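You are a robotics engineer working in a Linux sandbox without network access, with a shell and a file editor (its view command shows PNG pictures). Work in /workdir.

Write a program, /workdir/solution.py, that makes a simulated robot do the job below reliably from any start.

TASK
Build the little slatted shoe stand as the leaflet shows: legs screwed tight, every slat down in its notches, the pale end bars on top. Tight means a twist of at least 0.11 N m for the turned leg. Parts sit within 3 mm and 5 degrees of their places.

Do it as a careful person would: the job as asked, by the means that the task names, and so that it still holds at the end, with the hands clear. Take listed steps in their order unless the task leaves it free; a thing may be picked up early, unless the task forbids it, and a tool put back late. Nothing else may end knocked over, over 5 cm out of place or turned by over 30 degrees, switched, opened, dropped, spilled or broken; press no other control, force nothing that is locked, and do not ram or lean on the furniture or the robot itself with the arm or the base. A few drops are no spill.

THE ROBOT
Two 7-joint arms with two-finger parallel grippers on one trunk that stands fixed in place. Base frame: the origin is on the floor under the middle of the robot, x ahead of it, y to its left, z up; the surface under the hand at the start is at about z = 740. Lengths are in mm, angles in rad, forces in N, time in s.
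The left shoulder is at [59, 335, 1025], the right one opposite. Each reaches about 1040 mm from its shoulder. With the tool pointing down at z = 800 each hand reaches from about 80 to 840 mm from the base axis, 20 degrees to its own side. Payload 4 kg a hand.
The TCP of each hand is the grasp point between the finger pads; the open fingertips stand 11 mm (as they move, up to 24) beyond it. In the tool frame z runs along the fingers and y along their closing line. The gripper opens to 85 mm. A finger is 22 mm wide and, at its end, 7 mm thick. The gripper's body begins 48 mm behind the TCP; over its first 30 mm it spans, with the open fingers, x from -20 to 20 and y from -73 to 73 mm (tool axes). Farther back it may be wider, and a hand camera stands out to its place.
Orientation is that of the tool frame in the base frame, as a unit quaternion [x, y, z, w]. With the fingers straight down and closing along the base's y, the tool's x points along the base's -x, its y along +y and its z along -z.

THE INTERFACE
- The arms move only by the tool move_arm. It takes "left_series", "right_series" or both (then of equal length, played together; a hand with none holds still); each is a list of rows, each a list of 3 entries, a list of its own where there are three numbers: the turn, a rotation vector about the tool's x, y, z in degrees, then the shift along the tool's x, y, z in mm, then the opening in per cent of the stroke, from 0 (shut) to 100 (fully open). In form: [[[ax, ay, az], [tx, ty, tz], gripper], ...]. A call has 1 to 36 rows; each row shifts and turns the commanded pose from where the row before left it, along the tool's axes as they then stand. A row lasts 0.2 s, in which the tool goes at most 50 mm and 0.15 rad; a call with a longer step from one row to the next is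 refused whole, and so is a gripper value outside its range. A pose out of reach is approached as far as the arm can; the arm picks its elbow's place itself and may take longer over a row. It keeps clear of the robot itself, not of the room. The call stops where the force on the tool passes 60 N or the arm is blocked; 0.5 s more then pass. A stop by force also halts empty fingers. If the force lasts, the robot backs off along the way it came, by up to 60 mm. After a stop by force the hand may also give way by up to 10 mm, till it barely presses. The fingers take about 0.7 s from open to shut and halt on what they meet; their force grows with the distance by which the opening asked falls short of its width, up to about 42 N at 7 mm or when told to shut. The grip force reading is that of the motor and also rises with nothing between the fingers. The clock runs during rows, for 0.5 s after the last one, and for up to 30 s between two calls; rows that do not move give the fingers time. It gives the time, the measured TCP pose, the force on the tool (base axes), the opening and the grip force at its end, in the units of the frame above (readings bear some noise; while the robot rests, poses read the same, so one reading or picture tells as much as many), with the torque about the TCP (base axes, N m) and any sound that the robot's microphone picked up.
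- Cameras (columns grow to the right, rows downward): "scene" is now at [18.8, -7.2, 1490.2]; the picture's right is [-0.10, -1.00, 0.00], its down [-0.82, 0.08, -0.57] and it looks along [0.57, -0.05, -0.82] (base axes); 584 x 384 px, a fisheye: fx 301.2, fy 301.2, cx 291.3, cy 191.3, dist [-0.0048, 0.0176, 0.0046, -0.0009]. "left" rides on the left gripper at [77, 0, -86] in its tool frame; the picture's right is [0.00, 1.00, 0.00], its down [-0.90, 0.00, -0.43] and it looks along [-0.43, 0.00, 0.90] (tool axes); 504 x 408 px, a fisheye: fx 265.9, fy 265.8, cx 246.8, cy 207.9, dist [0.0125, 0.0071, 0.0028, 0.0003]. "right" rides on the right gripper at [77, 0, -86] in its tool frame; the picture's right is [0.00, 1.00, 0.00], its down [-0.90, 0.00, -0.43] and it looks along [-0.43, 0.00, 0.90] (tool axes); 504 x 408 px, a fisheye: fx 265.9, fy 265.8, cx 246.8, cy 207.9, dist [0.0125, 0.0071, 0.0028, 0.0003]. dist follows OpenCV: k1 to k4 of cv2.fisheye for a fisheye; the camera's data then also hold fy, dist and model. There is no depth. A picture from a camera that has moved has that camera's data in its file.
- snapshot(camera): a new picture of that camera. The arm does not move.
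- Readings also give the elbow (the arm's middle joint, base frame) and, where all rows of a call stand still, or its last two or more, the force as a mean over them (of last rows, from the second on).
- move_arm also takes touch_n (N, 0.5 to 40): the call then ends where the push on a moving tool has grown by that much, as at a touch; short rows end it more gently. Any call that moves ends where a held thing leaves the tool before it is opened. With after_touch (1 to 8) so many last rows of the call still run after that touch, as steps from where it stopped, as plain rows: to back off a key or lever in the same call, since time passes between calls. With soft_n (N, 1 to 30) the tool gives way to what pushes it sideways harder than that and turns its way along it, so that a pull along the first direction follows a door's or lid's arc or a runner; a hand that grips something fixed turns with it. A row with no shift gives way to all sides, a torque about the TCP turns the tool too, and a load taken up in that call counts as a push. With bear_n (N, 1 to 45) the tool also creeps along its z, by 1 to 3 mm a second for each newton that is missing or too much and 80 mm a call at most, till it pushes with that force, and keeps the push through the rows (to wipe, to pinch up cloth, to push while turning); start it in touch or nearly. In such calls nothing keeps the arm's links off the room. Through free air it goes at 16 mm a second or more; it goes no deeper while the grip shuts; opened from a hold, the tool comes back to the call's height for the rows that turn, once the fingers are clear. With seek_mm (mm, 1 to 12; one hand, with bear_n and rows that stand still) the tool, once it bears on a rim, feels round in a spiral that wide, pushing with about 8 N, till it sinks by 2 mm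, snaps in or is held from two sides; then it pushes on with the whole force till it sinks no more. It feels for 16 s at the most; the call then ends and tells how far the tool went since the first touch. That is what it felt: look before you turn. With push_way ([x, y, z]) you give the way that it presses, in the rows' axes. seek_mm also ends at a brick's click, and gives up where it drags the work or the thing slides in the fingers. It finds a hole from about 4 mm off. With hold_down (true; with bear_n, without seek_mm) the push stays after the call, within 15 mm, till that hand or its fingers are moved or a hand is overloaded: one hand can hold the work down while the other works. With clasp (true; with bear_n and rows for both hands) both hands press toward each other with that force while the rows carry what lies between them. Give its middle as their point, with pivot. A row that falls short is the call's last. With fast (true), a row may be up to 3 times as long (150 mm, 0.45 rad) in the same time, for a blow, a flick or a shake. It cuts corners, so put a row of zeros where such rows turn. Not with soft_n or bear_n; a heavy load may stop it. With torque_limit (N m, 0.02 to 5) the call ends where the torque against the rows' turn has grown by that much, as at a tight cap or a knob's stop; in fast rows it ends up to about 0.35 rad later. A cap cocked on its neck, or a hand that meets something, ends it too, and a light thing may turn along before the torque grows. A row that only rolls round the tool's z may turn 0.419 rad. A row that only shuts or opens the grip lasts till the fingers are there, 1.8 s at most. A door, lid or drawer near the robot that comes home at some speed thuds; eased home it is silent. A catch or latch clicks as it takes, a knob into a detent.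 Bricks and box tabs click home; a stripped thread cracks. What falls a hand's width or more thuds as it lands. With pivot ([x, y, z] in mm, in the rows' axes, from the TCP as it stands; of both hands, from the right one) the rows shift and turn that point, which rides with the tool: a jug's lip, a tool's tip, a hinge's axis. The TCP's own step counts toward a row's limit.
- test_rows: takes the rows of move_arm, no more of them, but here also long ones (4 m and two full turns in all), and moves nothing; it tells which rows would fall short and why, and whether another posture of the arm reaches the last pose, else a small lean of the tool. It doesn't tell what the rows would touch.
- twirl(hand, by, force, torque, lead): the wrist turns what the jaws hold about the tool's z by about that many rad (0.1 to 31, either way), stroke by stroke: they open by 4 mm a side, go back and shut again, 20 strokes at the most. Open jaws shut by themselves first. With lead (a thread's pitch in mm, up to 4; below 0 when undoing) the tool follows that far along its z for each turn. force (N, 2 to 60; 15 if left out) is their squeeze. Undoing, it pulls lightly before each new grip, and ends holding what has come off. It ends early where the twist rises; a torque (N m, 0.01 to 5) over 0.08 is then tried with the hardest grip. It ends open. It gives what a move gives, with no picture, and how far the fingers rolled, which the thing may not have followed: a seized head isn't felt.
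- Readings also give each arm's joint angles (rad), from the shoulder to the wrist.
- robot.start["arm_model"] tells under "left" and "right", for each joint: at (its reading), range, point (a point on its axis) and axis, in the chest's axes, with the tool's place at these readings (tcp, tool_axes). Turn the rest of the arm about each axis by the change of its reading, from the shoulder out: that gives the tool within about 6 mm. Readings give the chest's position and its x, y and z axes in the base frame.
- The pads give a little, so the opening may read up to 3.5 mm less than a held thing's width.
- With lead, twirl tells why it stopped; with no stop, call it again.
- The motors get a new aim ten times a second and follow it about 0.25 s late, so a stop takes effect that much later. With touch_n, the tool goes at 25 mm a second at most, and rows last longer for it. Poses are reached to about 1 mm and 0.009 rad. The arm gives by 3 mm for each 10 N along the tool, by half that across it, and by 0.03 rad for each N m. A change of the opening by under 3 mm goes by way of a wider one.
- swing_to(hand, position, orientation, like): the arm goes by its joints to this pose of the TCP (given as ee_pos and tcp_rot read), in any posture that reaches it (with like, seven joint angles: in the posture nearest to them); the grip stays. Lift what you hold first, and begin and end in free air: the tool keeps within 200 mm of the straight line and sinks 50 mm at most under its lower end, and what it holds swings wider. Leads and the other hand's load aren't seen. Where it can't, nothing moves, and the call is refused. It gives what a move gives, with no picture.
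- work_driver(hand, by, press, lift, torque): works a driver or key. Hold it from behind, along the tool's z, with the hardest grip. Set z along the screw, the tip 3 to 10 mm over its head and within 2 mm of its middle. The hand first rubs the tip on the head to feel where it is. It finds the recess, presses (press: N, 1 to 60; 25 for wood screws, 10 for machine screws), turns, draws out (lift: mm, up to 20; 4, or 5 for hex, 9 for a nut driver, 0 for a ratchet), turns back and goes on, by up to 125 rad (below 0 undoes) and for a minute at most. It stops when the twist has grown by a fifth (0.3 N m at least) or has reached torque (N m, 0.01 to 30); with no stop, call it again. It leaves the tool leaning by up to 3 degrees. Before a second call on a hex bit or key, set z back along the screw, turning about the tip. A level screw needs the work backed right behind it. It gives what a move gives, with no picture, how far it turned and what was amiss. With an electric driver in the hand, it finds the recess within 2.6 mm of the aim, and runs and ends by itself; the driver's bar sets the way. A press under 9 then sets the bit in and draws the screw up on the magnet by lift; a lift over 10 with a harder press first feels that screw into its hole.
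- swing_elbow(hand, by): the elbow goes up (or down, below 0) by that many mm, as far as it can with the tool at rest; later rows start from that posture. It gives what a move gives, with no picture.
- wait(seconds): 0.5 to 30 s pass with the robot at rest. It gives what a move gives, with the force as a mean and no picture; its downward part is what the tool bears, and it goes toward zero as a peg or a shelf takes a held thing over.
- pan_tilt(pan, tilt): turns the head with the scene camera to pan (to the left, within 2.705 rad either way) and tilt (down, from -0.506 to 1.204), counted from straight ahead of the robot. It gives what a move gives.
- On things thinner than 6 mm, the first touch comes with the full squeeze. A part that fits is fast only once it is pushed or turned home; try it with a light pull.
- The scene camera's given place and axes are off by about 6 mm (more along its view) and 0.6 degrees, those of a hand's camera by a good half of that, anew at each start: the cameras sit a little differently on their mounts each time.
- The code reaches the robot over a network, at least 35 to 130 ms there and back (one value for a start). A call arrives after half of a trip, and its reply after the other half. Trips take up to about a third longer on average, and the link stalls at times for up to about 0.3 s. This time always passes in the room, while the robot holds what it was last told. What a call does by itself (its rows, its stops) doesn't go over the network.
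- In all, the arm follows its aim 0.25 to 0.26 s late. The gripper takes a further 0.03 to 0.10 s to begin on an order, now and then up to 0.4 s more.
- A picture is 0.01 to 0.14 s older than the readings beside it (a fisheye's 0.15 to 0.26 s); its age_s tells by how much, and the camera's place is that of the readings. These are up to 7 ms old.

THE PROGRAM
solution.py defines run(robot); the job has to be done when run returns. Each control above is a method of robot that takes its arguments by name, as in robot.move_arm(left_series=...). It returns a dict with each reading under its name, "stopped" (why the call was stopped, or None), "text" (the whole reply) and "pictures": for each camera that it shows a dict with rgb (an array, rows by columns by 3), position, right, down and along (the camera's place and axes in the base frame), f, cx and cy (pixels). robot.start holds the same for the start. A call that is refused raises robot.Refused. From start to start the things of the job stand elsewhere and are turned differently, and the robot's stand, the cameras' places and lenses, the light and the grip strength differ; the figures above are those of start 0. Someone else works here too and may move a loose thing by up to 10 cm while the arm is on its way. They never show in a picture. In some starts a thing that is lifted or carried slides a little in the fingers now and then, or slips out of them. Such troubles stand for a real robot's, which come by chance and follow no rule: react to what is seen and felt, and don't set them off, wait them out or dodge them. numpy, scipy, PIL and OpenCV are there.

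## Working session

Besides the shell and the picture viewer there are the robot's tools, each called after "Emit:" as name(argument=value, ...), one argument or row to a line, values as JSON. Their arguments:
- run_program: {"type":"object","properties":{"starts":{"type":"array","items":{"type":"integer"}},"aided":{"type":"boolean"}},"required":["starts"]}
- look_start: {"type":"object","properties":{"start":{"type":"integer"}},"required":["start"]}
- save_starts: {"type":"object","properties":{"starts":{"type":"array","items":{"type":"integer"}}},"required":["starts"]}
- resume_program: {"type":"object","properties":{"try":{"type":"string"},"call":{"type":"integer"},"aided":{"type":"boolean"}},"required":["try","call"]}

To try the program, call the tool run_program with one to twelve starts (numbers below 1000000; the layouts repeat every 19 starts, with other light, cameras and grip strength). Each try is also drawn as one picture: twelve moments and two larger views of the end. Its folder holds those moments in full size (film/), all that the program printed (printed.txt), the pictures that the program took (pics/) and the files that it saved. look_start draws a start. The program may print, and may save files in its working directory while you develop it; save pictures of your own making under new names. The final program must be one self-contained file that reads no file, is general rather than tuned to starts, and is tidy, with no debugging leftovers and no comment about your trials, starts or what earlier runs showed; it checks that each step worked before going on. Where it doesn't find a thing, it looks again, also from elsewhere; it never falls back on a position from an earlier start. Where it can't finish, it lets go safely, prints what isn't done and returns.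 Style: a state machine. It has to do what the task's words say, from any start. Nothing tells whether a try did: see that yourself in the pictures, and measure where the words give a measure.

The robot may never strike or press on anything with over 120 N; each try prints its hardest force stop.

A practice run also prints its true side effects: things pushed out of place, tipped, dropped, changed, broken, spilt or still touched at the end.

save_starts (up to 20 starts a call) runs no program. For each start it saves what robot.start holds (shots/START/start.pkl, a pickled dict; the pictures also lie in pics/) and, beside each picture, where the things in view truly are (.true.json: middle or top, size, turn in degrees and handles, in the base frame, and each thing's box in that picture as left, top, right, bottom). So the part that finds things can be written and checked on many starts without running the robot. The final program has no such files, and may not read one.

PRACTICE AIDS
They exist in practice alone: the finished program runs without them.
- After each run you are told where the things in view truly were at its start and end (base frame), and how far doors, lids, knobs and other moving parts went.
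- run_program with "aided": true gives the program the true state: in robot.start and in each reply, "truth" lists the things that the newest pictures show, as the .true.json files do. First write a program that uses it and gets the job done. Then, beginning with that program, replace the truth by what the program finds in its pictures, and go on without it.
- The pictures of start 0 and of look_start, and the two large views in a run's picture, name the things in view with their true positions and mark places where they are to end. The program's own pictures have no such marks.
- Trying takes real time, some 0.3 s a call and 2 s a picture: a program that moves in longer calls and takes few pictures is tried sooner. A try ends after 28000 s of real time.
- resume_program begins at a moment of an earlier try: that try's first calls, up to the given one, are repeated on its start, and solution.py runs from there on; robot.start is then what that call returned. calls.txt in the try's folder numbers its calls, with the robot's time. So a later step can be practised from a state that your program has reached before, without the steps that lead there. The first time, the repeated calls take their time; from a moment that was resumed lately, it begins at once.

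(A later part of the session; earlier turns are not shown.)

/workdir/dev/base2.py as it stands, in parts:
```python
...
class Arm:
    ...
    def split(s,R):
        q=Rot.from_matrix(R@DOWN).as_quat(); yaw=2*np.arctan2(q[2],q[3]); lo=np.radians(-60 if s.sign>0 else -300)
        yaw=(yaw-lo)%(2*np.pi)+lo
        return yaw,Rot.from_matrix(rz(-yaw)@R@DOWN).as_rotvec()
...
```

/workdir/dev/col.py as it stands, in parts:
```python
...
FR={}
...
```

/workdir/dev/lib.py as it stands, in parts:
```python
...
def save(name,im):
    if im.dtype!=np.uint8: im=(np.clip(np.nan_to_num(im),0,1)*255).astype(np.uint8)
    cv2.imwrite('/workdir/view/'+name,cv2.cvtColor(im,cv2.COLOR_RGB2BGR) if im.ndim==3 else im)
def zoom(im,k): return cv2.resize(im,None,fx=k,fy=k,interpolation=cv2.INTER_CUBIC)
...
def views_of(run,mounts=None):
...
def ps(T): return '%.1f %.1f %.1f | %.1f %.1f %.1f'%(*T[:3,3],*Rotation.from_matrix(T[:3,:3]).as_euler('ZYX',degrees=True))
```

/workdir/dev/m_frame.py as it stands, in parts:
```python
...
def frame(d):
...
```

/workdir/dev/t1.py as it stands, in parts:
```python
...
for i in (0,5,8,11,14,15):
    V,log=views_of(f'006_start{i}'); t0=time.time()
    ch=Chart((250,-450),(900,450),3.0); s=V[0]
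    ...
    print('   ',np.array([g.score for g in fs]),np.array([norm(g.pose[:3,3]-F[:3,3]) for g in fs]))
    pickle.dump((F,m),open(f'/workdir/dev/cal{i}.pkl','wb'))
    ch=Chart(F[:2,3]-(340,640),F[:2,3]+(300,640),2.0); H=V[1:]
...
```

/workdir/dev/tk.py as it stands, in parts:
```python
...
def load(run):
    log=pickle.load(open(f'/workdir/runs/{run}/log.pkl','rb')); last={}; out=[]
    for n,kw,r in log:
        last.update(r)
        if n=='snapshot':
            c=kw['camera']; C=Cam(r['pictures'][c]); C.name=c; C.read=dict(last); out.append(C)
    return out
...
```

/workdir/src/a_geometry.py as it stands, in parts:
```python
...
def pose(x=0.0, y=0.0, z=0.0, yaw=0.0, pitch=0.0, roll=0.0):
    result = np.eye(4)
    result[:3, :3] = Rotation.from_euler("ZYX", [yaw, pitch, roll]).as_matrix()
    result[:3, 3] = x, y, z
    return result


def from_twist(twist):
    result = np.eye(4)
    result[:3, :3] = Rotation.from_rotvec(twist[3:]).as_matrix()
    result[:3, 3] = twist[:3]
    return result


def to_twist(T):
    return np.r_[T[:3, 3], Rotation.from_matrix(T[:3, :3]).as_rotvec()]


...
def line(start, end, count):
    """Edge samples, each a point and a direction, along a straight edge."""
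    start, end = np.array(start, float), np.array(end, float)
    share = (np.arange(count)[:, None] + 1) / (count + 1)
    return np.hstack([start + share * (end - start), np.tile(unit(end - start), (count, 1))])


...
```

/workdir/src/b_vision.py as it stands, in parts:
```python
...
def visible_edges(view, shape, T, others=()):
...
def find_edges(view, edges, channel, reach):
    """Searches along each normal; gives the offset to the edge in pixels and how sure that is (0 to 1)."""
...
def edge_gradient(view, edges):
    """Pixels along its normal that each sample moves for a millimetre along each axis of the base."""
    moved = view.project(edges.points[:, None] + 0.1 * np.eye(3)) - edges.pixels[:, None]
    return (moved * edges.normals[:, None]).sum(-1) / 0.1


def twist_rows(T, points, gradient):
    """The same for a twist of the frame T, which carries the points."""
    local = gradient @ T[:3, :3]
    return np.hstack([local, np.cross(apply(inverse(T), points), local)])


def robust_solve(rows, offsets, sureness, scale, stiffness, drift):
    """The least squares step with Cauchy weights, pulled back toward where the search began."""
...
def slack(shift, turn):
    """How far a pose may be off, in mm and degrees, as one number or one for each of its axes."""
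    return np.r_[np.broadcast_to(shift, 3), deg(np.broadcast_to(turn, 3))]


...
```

```bash
cd /workdir && cat dev/base2.py dev/e5.py dev/mont.py
```

```text
import numpy as np, cv2, pickle, time
from scipy.spatial.transform import Rotation as Rot
np.set_printoptions(precision=2,suppress=True,linewidth=200)
DOWN=np.diag([-1.,1,-1])
def rz(a): return Rot.from_euler('z',a).as_matrix()
def att(yaw,lean=0.,roll=0.): return rz(np.radians(yaw))@DOWN@Rot.from_euler('YX',np.radians([lean,roll])).as_matrix()
class Arm:
    def __init__(s,bot,name):
        s.bot=bot; s.name=name; s.grip=100; s.sign=1 if name=='left' else -1; s.sync()
    def sync(s): s.p,s.R=s.pos,s.rot
    def rd(s,k): return s.bot.last[s.name+'_'+k]
    pos=property(lambda s:np.array(s.rd('ee_pos'),float))
    rot=property(lambda s:Rot.from_quat(s.rd('tcp_rot')).as_matrix())
    force=property(lambda s:np.array(s.rd('ft_force'),float))
    width=property(lambda s:s.rd('width'))
    def split(s,R):
        q=Rot.from_matrix(R@DOWN).as_quat(); yaw=2*np.arctan2(q[2],q[3]); lo=np.radians(-60 if s.sign>0 else -300)
        yaw=(yaw-lo)%(2*np.pi)+lo
        return yaw,Rot.from_matrix(rz(-yaw)@R@DOWN).as_rotvec()
    def rows(s,way,step,turn):
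        rows=[]
        for w in way:
            p1=np.array(w[0],float); R1=w[1] if len(w)>1 and w[1] is not None else s.R
            if len(w)>2 and w[2] is not None: s.grip=w[2]
            (y0,t0),(y1,t1)=s.split(s.R),s.split(R1); p0=s.p
            n=max(1,int(np.ceil(np.linalg.norm(p1-p0)/step)),int(np.ceil((abs(y1-y0)+np.linalg.norm(t1-t0))/turn)))
            for f in np.arange(1,n+1)/n:
                p=p0+f*(p1-p0); R=rz(y0+f*(y1-y0))@Rot.from_rotvec(t0+f*(t1-t0)).as_matrix()@DOWN
                rows.append([np.degrees(Rot.from_matrix(s.R.T@R).as_rotvec()).tolist(),(s.R.T@(p-s.p)).tolist(),s.grip]); s.p,s.R=p,R
        return rows
    def go(s,*way,step=45,turn=0.14,**kw):
        rows=s.rows(way,step,turn)
        for i in range(0,len(rows),36):
            r=s.bot.call('move_arm',**{s.name+'_series':rows[i:i+36]},**kw)
            if r['stopped'] or 'out of reach' in r['text']: s.sync(); break
        if kw: s.sync()
        return r
    def fine(s,p,R,tol=0.35,n=3):
        s.go((p,R))
        for _ in range(n):
            e=np.array(p)-s.pos
            if np.linalg.norm(e[:2])<tol: break
            s.go((s.p+e,s.R))
    def jaws(s,mm): return s.go((s.p,s.R,mm/0.85))
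    def show(s,tag,r=None):
        r=r or s.bot.reply
        print(tag,'t',s.bot.last['time'],s.pos,'F',s.force,'T',s.rd('torque'),'w',s.width,s.rd('gripper_force'),'|',r['stopped'],'|',' / '.join(l for l in r['text'].split('\n') if not l.startswith(('left_','right_','chest','head','time')) and 'joints allow' not in l))
class Bot:
    def __init__(s,robot):
        s.robot=robot; s.last=dict(robot.start); s.L=Arm(s,'left'); s.R=Arm(s,'right')
    def call(s,name,**kw):
        r=getattr(s.robot,name)(**kw); s.last.update(r); s.reply=r; return r
    def snap(s,cam): return s.call('snapshot',camera=cam)['pictures'][cam]
class Rec:
    def __init__(s,robot):
        s.robot=robot; s.start=robot.start; s.Refused=robot.Refused; s.log=[('start',{},robot.start)]
    def __getattr__(s,name):
        def f(**kw):
            r=getattr(s.robot,name)(**kw); s.log.append((name,kw,r)); return r
        return f
    def save(s): pickle.dump(s.log,open('log.pkl','wb'))
def run(robot):
    rec=Rec(robot)
    try: main(rec)
    finally: rec.save()
def main(robot):
    b=Bot(robot); L,R=b.L,b.R; A=att(0)
    T=robot.start['truth']; T=T['things'] if isinstance(T,dict) else T
    xs=[t['centre'][0] for t in T if t['name']=='slat' and t['yaw']==-90]; x=max(set(xs),key=xs.count)
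    y=[t['centre'][1] for t in T if t['name']=='slat' and t['yaw']==-90 and t['centre'][0]==x][0]
    fy=[f for f in(-67,-17,33,83) if (y-f-55)%66==0][0]; fx=x+179
    def park(H): H.go(([300,H.sign*480,1100],A,100))
    park(L); park(R); b.call('pan_tilt',pan=0,tilt=0.95); b.snap('scene')
    def look(H,p,Rm):
        p=np.array(p,float); S=np.array([59,335*H.sign,1025])
        while np.linalg.norm(p-309.5*Rm[:,2]-S)>712:
            d=S-p; d[2]=0; p+=5*d/np.linalg.norm(d)
        d=p-H.p; 
        r=H.go((p-3*d/np.linalg.norm(d),Rm),(p-.5*d/np.linalg.norm(d),Rm),(p,Rm))
        if r['stopped'] or 'out of reach' in r['text']: H.show('!')
        b.snap(H.name)
    for H in (R,L):
        s=H.sign
        for dx,dy in((-155,430),(15,430),(15,170),(-155,170)): look(H,[fx+dx,fy+s*dy,1000],A)
        look(H,[fx-20,fy+s*110,940],att(0,0,-s*30)); look(H,[fx-70,fy+s*60,930],att(0,-30)); look(H,[fx,fy+s*40,940],A)
        look(H,[fx-20,fy+s*40,940],att(s*90)); look(H,[fx-40,fy+s*40,940],att(s*180))
        H.go(([fx-150,fy+s*200,1050],A)); park(H)
import sys
from PIL import Image, ImageDraw
def mont(out, files, scale=1.5, cols=2, crop=None, rot=0):
    ims=[]
    for f in files:
        im=Image.open(f).convert('RGB')
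        if crop: im=im.crop(crop)
        if rot: im=im.rotate(rot)
        im=im.resize((int(im.width*scale),int(im.height*scale)),Image.LANCZOS)
        ImageDraw.Draw(im).text((4,4),f.split('/')[-1],fill=(255,255,0))
        ims.append(im)
    w=max(i.width for i in ims); h=max(i.height for i in ims)
    W=Image.new('RGB',(w*min(cols,len(ims)),h*((len(ims)+cols-1)//cols)))
    for j,im in enumerate(ims): W.paste(im,((j%cols)*w,(j//cols)*h))
    W.save(out)
if __name__=='__main__':
    import argparse
    a=argparse.ArgumentParser(); a.add_argument('files',nargs='+'); a.add_argument('-s',type=float,default=1.5); a.add_argument('-c',type=int,default=2); a.add_argument('-o',default='/workdir/view/m.png'); a.add_argument('--crop'); a.add_argument('-r',type=int,default=0)
    a=a.parse_args(); mont(a.o,a.files,a.s,a.c,tuple(map(int,a.crop.split(','))) if a.crop else None,a.r)
```

View /workdir/start0/pics/000_scene.png

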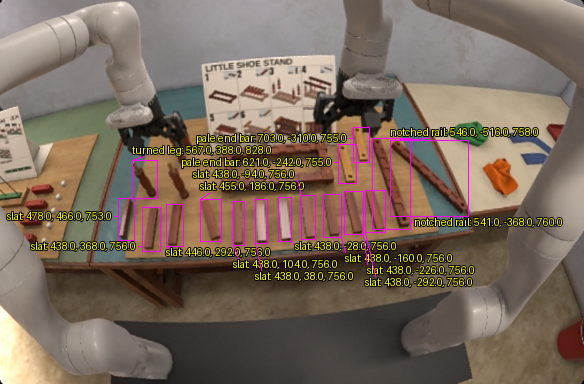

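```bash
cd /workdir && ls runs/006_start0/pics | head -40 && cat dev/col.py && python -c "
import json
print(json.dumps(json.load(open('shots/0/pics/000_scene.true.json')))[:1500])
print(open('runs/006_start0/pics/'+sorted(__import__('os').listdir('runs/006_start0/pics'))[-2]).read())
"
```

```text
000_left.json
000_left.png
000_right.json
000_right.png
000_scene.json
000_scene.png
005_scene.json
005_scene.png
007_right.json
007_right.png
009_right.json
009_right.png
012_right.json
012_right.png
014_right.json
014_right.png
016_right.json
016_right.png
019_right.json
019_right.png
021_right.json
021_right.png
024_right.json
024_right.png
026_right.json
026_right.png
031_left.json
031_left.png
034_left.json
034_left.png
036_left.json
036_left.png
039_left.json
039_left.png
041_left.json
041_left.png
043_left.json
043_left.png
046_left.json
046_left.png
import sys; sys.path.insert(0,'/workdir/dev')
from tk import *
FR={}
for i in range(19):
    T=json.load(open(f'/workdir/shots/{i}/pics/000_scene.true.json'))['things']+json.load(open(f'/workdir/shots/{i}/pics/000_right.true.json'))['things']
    xs=[t['centre'][0] for t in T if t['name']=='slat' and t['yaw']==-90]; x=max(set(xs),key=xs.count)
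    y=[t['centre'][1] for t in T if t['name']=='slat' and t['yaw']==-90 and t['centre'][0]==x][0]
    fy=[f for f in(-67,-17,33,83) if (y-f-55)%66==0][0]; FR[i]=(x+179,fy)
if __name__=='__main__':
    print(FR)
    img=np.full((800,1200,3),255,np.uint8); rng=np.random.default_rng(0)
    for i in range(19):
        d=pickle.load(open(f'/workdir/shots/{i}/start.pkl','rb')); fx,fy=FR[i]
        for cn in ('left','right'):
            c=Cam(d['pictures'][cn]); T=json.load(open(f'/workdir/shots/{i}/pics/000_{cn}.true.json'))['things']
            def samp(P):
                uv=c.proj(P); k=(uv[:,0]>20)&(uv[:,0]<484)&(uv[:,1]>10)&(uv[:,1]<235); uv=uv[k].round().astype(int); return c.rgb[uv[:,1],uv[:,0]].astype(float)+1
            m=samp(np.c_[fx+rng.uniform(-260,80,1500),fy+rng.uniform(-440,440,1500),np.full(1500,749)]); mat=np.median(m,0)
            if i<8: print(i,cn,mat)
            def plot(s,col):
                l=np.log(s/mat)
                for a,b in zip(l[:,0]-l[:,1],l[:,1]-l[:,2]): cv2.circle(img,(int(600+a*600),int(400-b*500)),1,col,-1)
            plot(m[:150],(200,200,0))
            plot(samp(np.c_[fx+rng.uniform(-250,80,60),fy+rng.choice([-1,1],60)*rng.uniform(490,560,60),np.full(60,740)]),(0,160,160))
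            for t in T:
                if t['name'] in('slat','pale end bar'):
                    a=np.radians(t['yaw']+(90 if t['name']=='slat' else 0)); n=12 if t['name']=='slat' else 50
                    plot(samp(np.array(t['centre'])+[0,0,7]+rng.uniform(-45,45,(n,1))*[np.cos(a),np.sin(a),0]),(200,0,0) if t['name']=='slat' else (0,0,255))
    for v in np.arange(-1,1,.2):
        img[::4,int(600+v*600)]=0; cv2.putText(img,'%.1f'%v,(int(600+v*600),790),0,.4,(0,0,0))
        if abs(v)<.79: img[int(400-v*500),::4]=0; cv2.putText(img,'%.1f'%v,(0,int(400-v*500)),0,.4,(0,0,0))
    save('m.png',img)
{"time_s": 0.0, "things": [{"name": "notched rail", "centre": [541.0, -368.0, 760.0], "size": [334.0, 30.0, 22.0], "yaw": 0.0, "tilt": 0, "foot_top_z": [749.0, 771.0], "box": [372, 138, 410, 229]}, {"name": "pale end bar", "centre": [621.0, -242.0, 755.0], "size": [154.0, 28.0, 13.0], "yaw": 0.0, "tilt": 0, "foot_top_z": [749.0, 762.0], "box": [338, 144, 356, 183]}, {"name": "notched rail", "centre": [546.0, -516.0, 758.0], "size": [334.0, 30.0, 22.0], "yaw": 31.0, "tilt": 4, "foot_top_z": [740.0, 775.0], "box": [390, 140, 468, 216]}, {"name": "pale end bar", "centre": [703.0, -310.0, 755.0], "size": [154.0, 28.0, 13.0], "yaw": -4.0, "tilt": 0, "foot_top_z": [749.0, 762.0], "box": [353, 127, 369, 162]}, {"name": "slat", "centre": [438.0, 368.0, 756.0], "size": [26.0, 133.0, 14.0], "yaw": -90.0, "tilt": 0, "foot_top_z": [749.0, 763.0], "box": [142, 207, 160, 251]}, {"name": "slat", "centre": [446.0, 292.0, 756.0], "size": [26.0, 133.0, 14.0], "yaw": 88.0, "tilt": 0, "foot_top_z": [749.0, 763.0], "box": [166, 204, 183, 246]}, {"name": "slat", "centre": [478.0, 466.0, 753.0], "size": [26.0, 133.0, 14.0], "yaw": -89.0, "tilt": 90, "foot_top_z": [740.0, 766.0], "box": [118, 198, 134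, 240]}, {"name": "slat", "centre": [455.0, 186.0, 756.0], "size": [26.0, 133.0, 14.0], "yaw": -73.0, "tilt": 0, "foot_top_z": [749.0, 763.0], "box": [200, 199, 221, 241]}, {"name": "slat", "centre": [438.0, 104.0, 756.0], "size": [26.0, 133.0, 14.0], "yaw": -90.0, "tilt": 0, "foot_top_z": [749.0, 763.0
{"position": [653.8, 22.8, 1025.8], "right": [-0.0062, -1.0, 0.0036], "down": [-0.9025, 0.0071, 0.4307], "along": [-0.4307, -0.0005, -0.9025], "f": 265.9, "cx": 246.8, "cy": 207.9, "fy": 265.8, "dist": [0.0125, 0.0071, 0.0028, 0.0003], "model": "fisheye", "age_s": 0.171}
```

```bash
cd /workdir && python dev/mont.py runs/006_start0/pics/0{07,09,12,14,16,19,21,24,26}_right.png -s 1.0 -c 3
```

```text
(no output)
```

View /workdir/view/m.png

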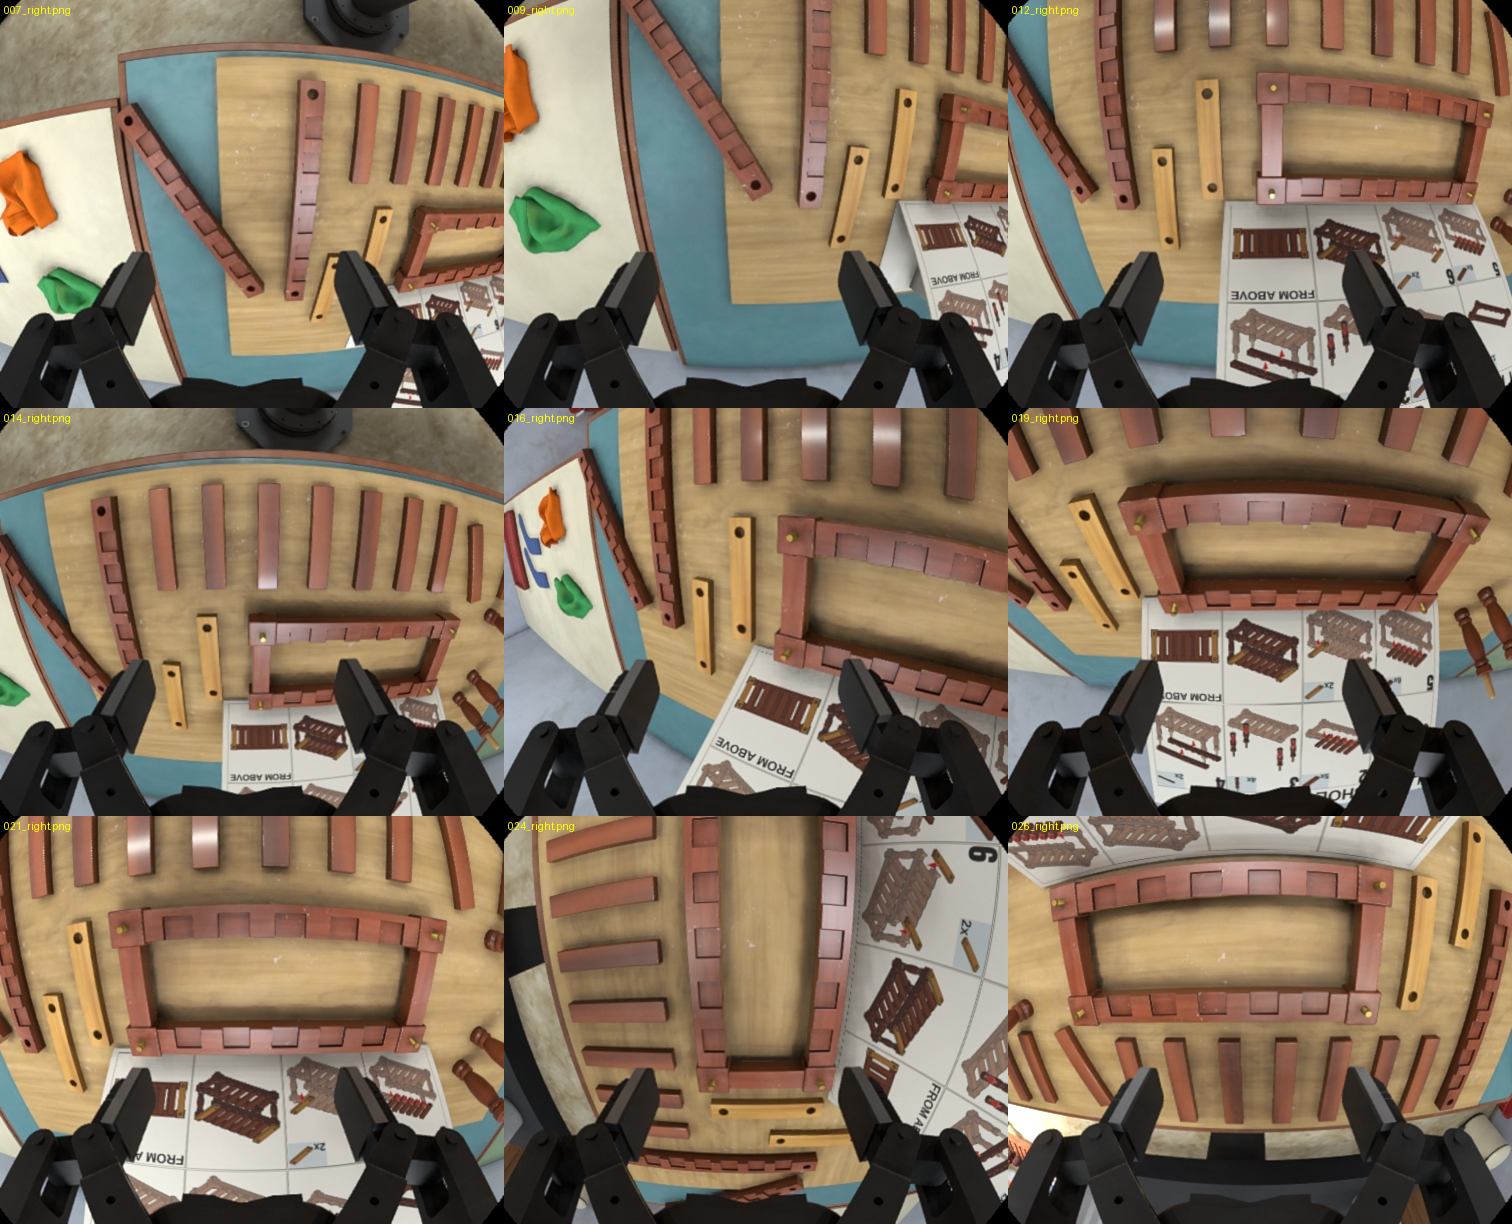

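```bash
cd /workdir/dev && cat > t2.py <<'EOF'
from lib import *
from col import FR
import lib; save=lib.save
def cal2(views,frame,mounts,intr=True,passes=(("rgb",3),("rgb",3),("rgb",2),("rgb",2),("rgb",2),("rgb",2)),bias=True):
    cams=['left','right']; K={c:np.zeros(3) for c in cams}; b=0
    fr=np.r_[slack((30,30,5),(.01,.01,10)),np.tile(np.r_[slack(4,.5),[3,3,3] if intr else [1e-3]*3],2),1 if bias else 1e-3]
    base={id(v):(v.centre.copy(),v.focal.copy()) for v in views}
    for ch,reach in passes:
        R,O,S,I=[],[],[],[]
        for k,v in enumerate(views):
            e=visible_edges(v,FRAME,frame); g=edge_gradient(v,e); B=np.zeros((len(g),len(fr))); c=6+9*cams.index(v.camera)
            B[:,:6]=twist_rows(frame,e.points,g); B[:,c:c+6]=-twist_rows(v.pose,e.points,g)
            B[:,c+6:c+8]=e.normals; B[:,c+8]=((e.pixels-v.centre)*e.normals).sum(1)/v.focal[0]; B[:,-1]=-e.inward
            o,s=find_edges(v,e,ch,reach); R.append(B);O.append(o+b*e.inward);S.append(s);I.append(np.full(len(o),k))
        R,O,S,I=map(np.concatenate,(R,O,S,I))
        dr=np.r_[np.zeros(6),np.concatenate([np.r_[to_twist(mounts[c]),K[c]] for c in cams]),b]
        st,N=robust_solve(R,O,S,reach/5,fr**-2.,dr); frame=frame@from_twist(st[:6]); b+=st[-1]
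        for i,c in enumerate(cams): mounts[c]=mounts[c]@from_twist(st[6+9*i:12+9*i]); K[c]+=st[12+9*i:15+9*i]
        for v in views:
            v.centre=base[id(v)][0]+K[v.camera][:2]; v.focal=base[id(v)][1]+K[v.camera][2]; v.pose=v.stated@mounts[v.camera]; v.eye=v.pose[:3,3]
    res=O-R@st
    return frame,mounts,K,b,np.array([np.median(np.abs(res[(I==k)&(S>.5)])) for k in range(len(views))])
if __name__=='__main__':
  for i in (0,5,8,11,14,15):
    F0,m0=pickle.load(open(f'cal{i}.pkl','rb'))
    for intr in (0,1):
        V,log=views_of(f'006_start{i}',m0); V=V[1:]
        F,m,K,b,res=cal2(V,F0,dict(m0),intr)
        print(i,FR[i],ps(F),{k:(to_twist(v)*[1,1,1,57.3,57.3,57.3]) for k,v in m.items()},K,'bias %.2f'%b); print('    res',res)
        fs=[fit([v],FRAME,F,slack((5,5,.01),(.01,.01,2)),passes=FINE) for v in V]
        print('    dxy',np.array([norm(g.pose[:3,3]-F[:3,3]) for g in fs]))
EOF
time python t2.py
```

```text
0 (617.0, -17) 617.0 -17.1 785.5 | 90.1 0.0 -0.0 {'left': array([ 0.79,  3.4 , -2.43,  0.03, -0.07, -0.12]), 'right': array([ 2.13, -0.38,  4.55, -0.22, -0.09,  0.22])} {'left': array([ 0.,  0., -0.]), 'right': array([0., 0., 0.])} bias -0.07
    res [0.13 0.21 0.29 0.22 0.31 0.23 0.23 0.37 0.3  0.15 0.26 0.27 0.19 0.35 0.29 0.31 0.37 0.24]
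    dxy [0.21 0.49 0.49 0.3  0.42 0.16 0.32 0.69 0.21 0.16 0.42 0.32 0.26 0.36 0.37 0.25 0.52 0.17]
0 (617.0, -17) 617.0 -17.2 785.5 | 90.1 0.0 -0.0 {'left': array([ 0.89,  3.49, -2.41, -0.11,  0.03, -0.14]), 'right': array([ 1.63, -0.4 ,  3.36, -0.27, -0.02,  0.22])} {'left': array([ 0.54,  0.73, -0.07]), 'right': array([-0.11,  0.19,  1.08])} bias -0.07
    res [0.13 0.23 0.3  0.24 0.28 0.21 0.25 0.36 0.24 0.14 0.27 0.27 0.18 0.31 0.3  0.31 0.35 0.22]
    dxy [0.23 0.51 0.5  0.33 0.38 0.12 0.38 0.69 0.12 0.25 0.5  0.31 0.24 0.31 0.34 0.29 0.47 0.12]
5 (567.0, -17) 565.5 -16.4 785.2 | 89.9 -0.0 0.0 {'left': array([ 1.14, -0.35,  6.01, -0.18,  0.26,  0.05]), 'right': array([-1.42,  2.63,  0.94, -0.38, -0.25, -0.05])} {'left': array([-0., -0.,  0.]), 'right': array([-0.,  0.,  0.])} bias -0.06
    res [0.28 0.27 0.31 0.35 0.23 0.22 0.19 0.26 0.29 0.14 0.46 0.27 0.4  0.54 0.3  0.28 0.32 0.19]
    dxy [0.54 0.34 0.64 0.55 0.17 0.13 0.07 0.3  0.24 0.04 1.69 0.35 0.86 0.86 0.15 0.24 0.23 0.05]
5 (567.0, -17) 565.5 -16.4 785.3 | 89.9 0.0 0.0 {'left': array([ 1.14, -0.4 ,  6.03, -0.12,  0.26,  0.07]), 'right': array([-1.67,  2.99,  0.44, -0.75, -0.23,  0.04])} {'left': array([ 0.03, -0.35, -0.02]), 'right': array([-0.06,  1.97,  0.26])} bias -0.07
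    res [0.17 0.22 0.3  0.31 0.25 0.21 0.19 0.26 0.27 0.14 0.46 0.26 0.4  0.51 0.29 0.28 0.3  0.18]
    dxy [0.23 0.22 0.44 0.53 0.16 0.11 0.08 0.29 0.2  0.02 1.67 0.35 0.88 0.81 0.15 0.21 0.21 0.01]
8 (667.0, -67) 665.9 -67.4 784.9 | 90.1 -0.0 -0.0 {'left': array([-2.11, -1.14, -0.64, -0.2 , -0.01, -0.29]), 'right': array([ 0.75,  1.88, -6.65, -0.4 ,  0.22, -0.11])} {'left': array([-0.,  0.,  0.]), 'right': array([-0., -0., -0.])} bias -0.06
    res [0.16 0.29 0.27 0.32 0.38 0.23 0.4  0.32 0.35 0.44 0.42 0.36 0.57 0.5  0.27 0.3  0.24 0.32]
    dxy [0.13 0.86 0.23 0.49 0.91 0.21 0.47 0.23 0.83 1.16 0.56 0.45 1.15 0.84 0.13 0.47 0.06 0.44]
8 (667.0, -67) 665.9 -67.4 784.9 | 90.1 -0.0 0.0 {'left': array([-2.05, -0.95, -0.99, -0.39, -0.12, -0.33]), 'right': array([ 1.27,  1.68, -5.65, -0.02,  0.1 , -0.18])} {'left': array([-0.51,  1.  ,  0.23]), 'right': array([-0.19, -1.87, -0.82])} bias -0.05
    res [0.23 0.29 0.25 0.34 0.32 0.25 0.38 0.33 0.29 0.39 0.42 0.37 0.57 0.47 0.27 0.32 0.25 0.3 ]
    dxy [0.28 0.7  0.35 0.56 0.93 0.25 0.45 0.24 0.75 0.95 0.63 0.51 1.12 0.79 0.12 0.48 0.04 0.38]
11 (517.0, -67) 516.6 -67.4 785.8 | 90.1 -0.0 -0.0 {'left': array([-0.31,  1.65,  2.12, -0.19,  0.16, -0.31]), 'right': array([-0.57,  0.39,  3.73, -0.01,  0.05, -0.12])} {'left': array([ 0.,  0., -0.]), 'right': array([-0., -0.,  0.])} bias -0.06
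    res [0.21 0.37 0.24 0.25 0.3  0.25 0.29 0.3  0.23 0.37 0.3  0.24 0.4  0.24 0.41 0.38 0.25 0.3 ]
    dxy [0.25 1.48 0.22 0.84 0.24 0.34 0.4  0.21 0.17 1.02 0.52 0.19 0.71 0.22 0.62 0.57 0.21 0.38]
11 (517.0, -67) 516.5 -67.4 785.9 | 90.2 -0.0 -0.0 {'left': array([-0.32,  2.06,  2.71, -0.53,  0.28, -0.38]), 'right': array([-1.35,  0.2 ,  2.43,  0.24, -0.17, -0.19])} {'left': array([ 0.4 ,  1.9 , -0.62]), 'right': array([-1.83, -1.36,  1.24])} bias -0.07
    res [0.18 0.27 0.24 0.27 0.24 0.24 0.28 0.26 0.24 0.31 0.21 0.26 0.36 0.29 0.35 0.41 0.23 0.3 ]
    dxy [0.36 0.99 0.24 0.97 0.2  0.24 0.38 0.17 0.14 0.62 0.42 0.23 0.64 0.27 0.51 0.63 0.14 0.32]
14 (567.0, -67) 565.0 -67.1 785.4 | 90.0 0.0 0.0 {'left': array([-4.05, -5.4 , -0.1 ,  0.09, -0.01,  0.31]), 'right': array([ 0.8 ,  1.07,  1.58, -0.36,  0.12,  0.2 ])} {'left': array([-0.,  0., -0.]), 'right': array([ 0., -0.,  0.])} bias -0.05
    res [0.17 0.21 0.36 0.21 0.42 0.27 0.27 0.44 0.32 0.14 0.28 0.3  0.27 0.34 0.35 0.32 0.36 0.33]
    dxy [0.32 0.17 0.32 0.49 0.78 0.29 0.32 0.44 0.55 0.43 0.54 0.45 0.2  0.66 0.5  0.31 0.36 0.5 ]
14 (567.0, -67) 564.9 -67.2 785.4 | 90.0 0.0 0.0 {'left': array([-4.42, -5.29,  0.33, -0.  , -0.21,  0.29]), 'right': array([ 0.84,  0.9 ,  1.28, -0.18,  0.19,  0.16])} {'left': array([-1.22,  0.54, -0.39]), 'right': array([ 0.28, -0.95,  0.31])} bias -0.04
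    res [0.17 0.24 0.37 0.22 0.39 0.25 0.26 0.44 0.32 0.13 0.24 0.29 0.28 0.36 0.31 0.33 0.39 0.32]
    dxy [0.27 0.01 0.33 0.54 0.72 0.28 0.28 0.43 0.55 0.47 0.36 0.45 0.24 0.64 0.43 0.28 0.41 0.49]
15 (517.0, 33) 515.2 33.3 785.3 | 90.0 -0.0 0.0 {'left': array([-0.79, -3.26, -8.53, -0.21, -0.23, -0.38]), 'right': array([-1.51, -2.74, -5.21,  0.11,  0.13,  0.04])} {'left': array([-0., -0.,  0.]), 'right': array([ 0.,  0., -0.])} bias -0.07
    res [0.26 0.31 0.39 0.49 0.3  0.28 0.3  0.32 0.34 0.22 0.15 0.31 0.25 0.24 0.31 0.34 0.36 0.22]
    dxy [0.51 0.65 0.84 0.98 0.34 0.3  0.4  0.31 0.67 0.43 0.32 0.35 0.6  0.02 0.34 0.57 0.38 0.3 ]
15 (517.0, 33) 515.3 33.3 785.2 | 89.9 -0.0 0.0 {'left': array([-0.49, -3.42, -9.84, -0.04, -0.47, -0.35]), 'right': array([-0.92, -2.68, -4.13, -0.07,  0.27,  0.08])} {'left': array([-0.81, -0.92,  1.22]), 'right': array([ 1.19,  0.91, -0.94])} bias -0.07
    res [0.28 0.34 0.39 0.45 0.3  0.25 0.29 0.33 0.34 0.2  0.17 0.3  0.23 0.22 0.28 0.31 0.34 0.21]
    dxy [0.51 0.84 0.81 0.96 0.38 0.27 0.41 0.33 0.67 0.22 0.46 0.25 0.52 0.04 0.33 0.5  0.25 0.24]
real	2m8.555s
user	3m57.183s
sys	0m3.250s
```

```bash
cd /workdir/dev && cat > t3.py <<'EOF'
from t2 import *
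i=0
F0,m0=pickle.load(open(f'cal{i}.pkl','rb'))
V,log=views_of(f'006_start{i}',m0); V=V[1:]
F,m,K,b,res=cal2(V,F0,dict(m0),0)
ims=[]
for v in (V[6],V[5]):
    k=4; im=zoom(v.rgb,k); e=visible_edges(v,FRAME,F); o,s=find_edges(v,e,'rgb',2)
    for u,n,oo,ss in zip(e.pixels,e.normals,o,s):
        p=(u+.5)*k-.5; q=p+n*oo*k*4
        cv2.circle(im,tuple((p*4).astype(int)),5,(0,255,0) if ss>.5 else (0,0,255),-1,cv2.LINE_AA,2)
        if ss>.5: cv2.line(im,tuple((p*4).astype(int)),tuple((q*4).astype(int)),(255,255,0),1,cv2.LINE_AA,2)
    ims.append(im[260:1020,380:2000])
save('m.png',np.vstack(ims))
EOF
time python t3.py
```

```text
real	0m8.811s
user	0m13.765s
sys	0m1.523s
```

View /workdir/view/m.png

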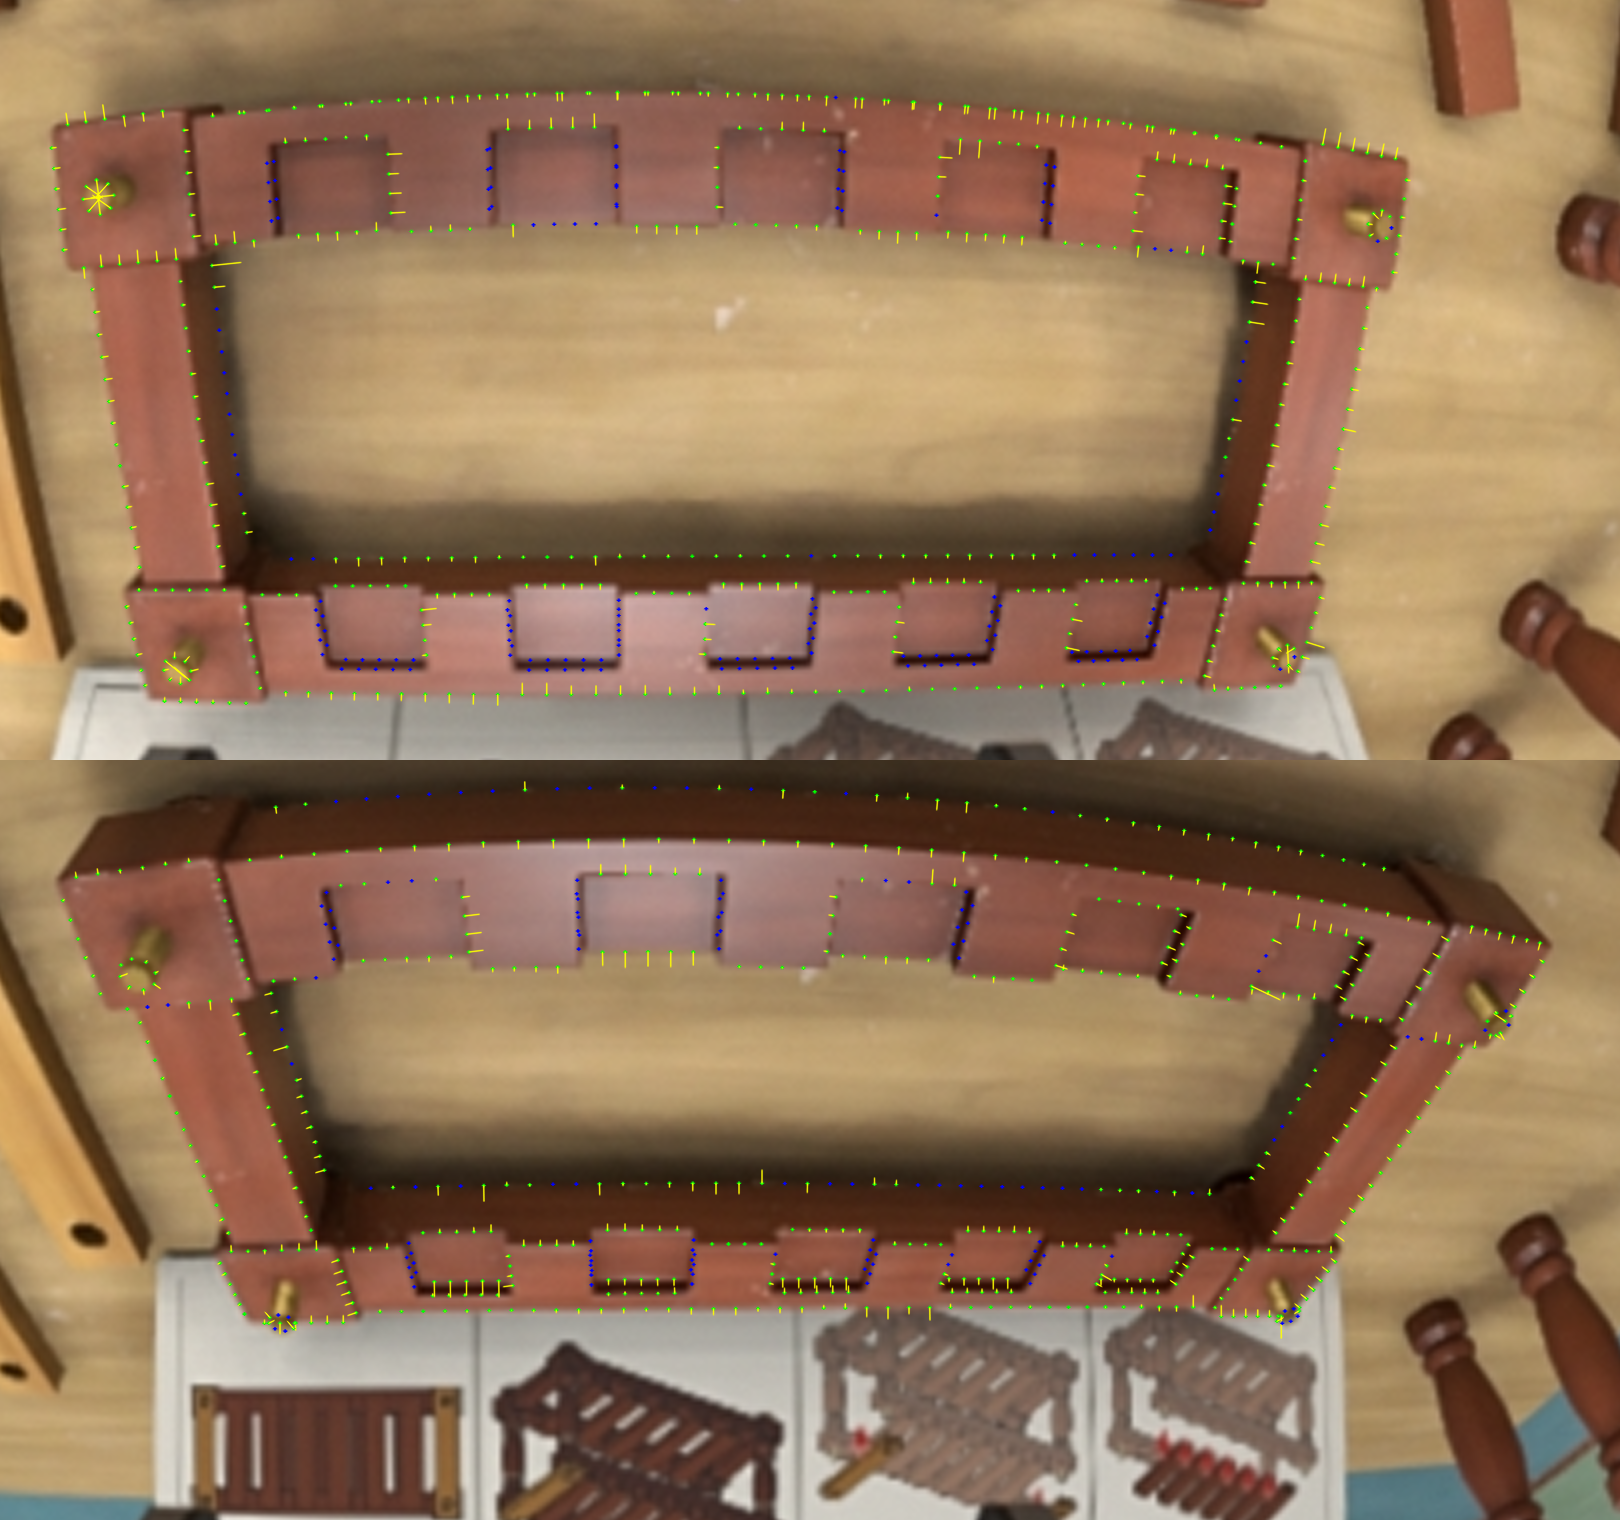

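```bash
cd /workdir/dev && cat > t4.py <<'EOF'
import pickle,numpy as np
for run in ('004_start0','005_start0'):
    log=pickle.load(open(f'/workdir/runs/{run}/log.pkl','rb'))
    seen=set()
    for k,(n,kw,r) in enumerate(log):
        if n in('start','snapshot'): continue
        t=' / '.join(l for l in r['text'].split('\n') if not l.startswith(('left_','right_','chest','head','time')))
        key=(n,t[:25])
        if key in seen and n!='twirl': continue
        seen.add(key)
        print(run,k,n,{a:(b if 'series' not in a else len(b)) for a,b in kw.items()},'|',t[:700],'|',[ (a,r[a]) for a in r if a in('fingers rolled','strokes','sound','time')])
print(log[-1][2].keys())
print(log[0][2]['arm_model']['left'])
EOF
python t4.py; cat e4.py
```

```text
004_start0 1 move_arm {'left_series': 4} | left joints allow a turn about the tool's z of: [0.698, -6.283] | [('time', 2.3)]
004_start0 2 move_arm {'right_series': 7} | right joints allow a turn about the tool's z of: [5.934, -0.698] | [('time', 4.3)]
004_start0 44 wait {'seconds': 1} |  | [('time', 50.8)]
004_start0 82 twirl {'hand': 'left', 'by': 6.28, 'force': 20, 'torque': 0.2, 'lead': 1.25} | fingers rolled: 6.283 / strokes: 3 | [('time', 118.4), ('fingers rolled', 6.283), ('strokes', 3)]
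004_start0 84 twirl {'hand': 'left', 'by': 6.28, 'force': 20, 'torque': 0.2, 'lead': 1.25} | fingers rolled: 6.283 / strokes: 3 | [('time', 150.0), ('fingers rolled', 6.283), ('strokes', 3)]
004_start0 86 twirl {'hand': 'left', 'by': 6.28, 'force': 20, 'torque': 0.2, 'lead': 1.25} | fingers rolled: 6.283 / strokes: 3 | [('time', 181.9), ('fingers rolled', 6.283), ('strokes', 3)]
005_start0 1 move_arm {'left_series': 4} | left joints allow a turn about the tool's z of: [0.698, -6.283] | [('time', 2.3)]
005_start0 2 move_arm {'right_series': 9} | right joints allow a turn about the tool's z of: [6.109, -0.873] | [('time', 4.7)]
005_start0 3 wait {'seconds': 0.5} |  | [('time', 5.8)]
005_start0 63 twirl {'hand': 'left', 'by': 31, 'force': 20, 'torque': 0.2, 'lead': 1.25} | fingers rolled: 16.406 / strokes: 6 | [('time', 133.1), ('fingers rolled', 16.406), ('strokes', 6)]
005_start0 64 twirl {'hand': 'left', 'by': 3, 'force': 20, 'torque': 0.2, 'lead': 1.25} | fingers rolled: 2.321 / strokes: 4 / stopped: the twist at the wrist rose to the torque asked for | [('time', 163.7), ('fingers rolled', 2.321), ('strokes', 4)]
dict_keys(['stopped', 'text', 'taken', 'truth', 'pictures'])
{'at': [-0.24679, 0.38851, -0.64036, 1.51564, 0.23353, 1.31353, 2.72428], 'range': [[-3.05433, 3.05433], [-2.19911, 2.19911], [-3.05433, 3.05433], [0.03491, 2.53073], [-3.05433, 3.05433], [-2.04204, 2.04204], [-3.05433, 3.05433]], 'point': [[60.0, 330.0, -128.4], [58.7, 335.2, 0.0], [134.4, 360.9, 194.7], [209.5, 374.5, 390.9], [391.7, 286.9, 339.7], [485.3, 245.2, 313.0], [485.4, 244.5, 145.5]], 'axis': [[0.0, 0.0, -1.0], [-0.2443, 0.9697, 0.0], [0.3673, 0.0925, 0.9255], [0.3404, 0.9126, -0.2263], [0.8845, -0.3925, -0.2523], [0.405, 0.9143, -0.0026], [0.001, -0.0032, -1.0]], 'slides': [False, False,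 False, False, False, False, False], 'tcp': [485.6, 244.0, 3.5], 'tool_axes': [[-1.0, -0.0003, -0.001], [-0.0003, 1.0, -0.0032], [0.001, -0.0032, -1.0]]}
def main(robot):
    b=Bot(robot); L,R=b.L,b.R; A=att(0)
    L.go(([450,400,1100],A))
    R.go(([617,-17,900],A),([617,-17,830],A))
    def rep(tag):
        print(tag,'cmd',R.p,'err',R.pos-R.p,np.degrees(Rot.from_matrix(R.rot@R.R.T).as_rotvec()))
    rep('arr'); b.call('wait',seconds=0.5); rep('w'); b.call('wait',seconds=2); rep('w'); b.snap('right')
    R.go((R.p,)); rep('null'); R.go((R.p,)); rep('null')
    for ax in (0,1):
        for s in [.5]*5+[-.5]*5:
            R.go((R.p+s*np.eye(3)[ax],)); rep('step %d %.1f'%(ax,s))
            if ax==1: b.snap('right')
    for s in [-3]*3+[3]*3:
        R.go((R.p+[0,0,s],)); rep('z %.1f'%s)
    for i in range(3):
        R.go((R.p+[0,0,-12],),step=2,touch_n=4); print('touch',R.pos); R.go((R.p+[0,0,12],)); print('up',R.pos)
    R.go(([617,-17,900],A),([450,-400,1000],A))
    # leg
    L.go(([567.5,388,1000],A),([567.5,388,940],A,60)); L.fine([567.5,388,870],A); L.jaws(0); L.show('leg shut')
    L.go(([567.5,388,960],A),([470,388,960],A),([470,133,960],A)); L.fine([556.5,133.2,930],A); L.show('over')
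    L.go(([L.p[0],L.p[1],905],A),touch_n=4,step=2); L.show('touch'); print(L.rd('joint angles'))
    b.call('twirl',hand='left',by=31,force=20,torque=0.2,lead=1.25); L.sync(); L.show('twirl'); print(L.rd('joint angles')); print(b.reply.keys())
    b.call('twirl',hand='left',by=3,force=20,torque=0.2,lead=1.25); L.sync(); L.show('twirl')
    L.jaws(0)
    for i in range(6):
        b.call('move_arm',left_series=[[[0,0,1.],[0,0,0],0]]+[[[0,0,0],[0,0,0],0]]*3); L.show('twist')
    L.sync(); L.jaws(45)
    L.go((L.p+[0,0,100],None,100)); b.snap('left'); b.snap('scene')
```

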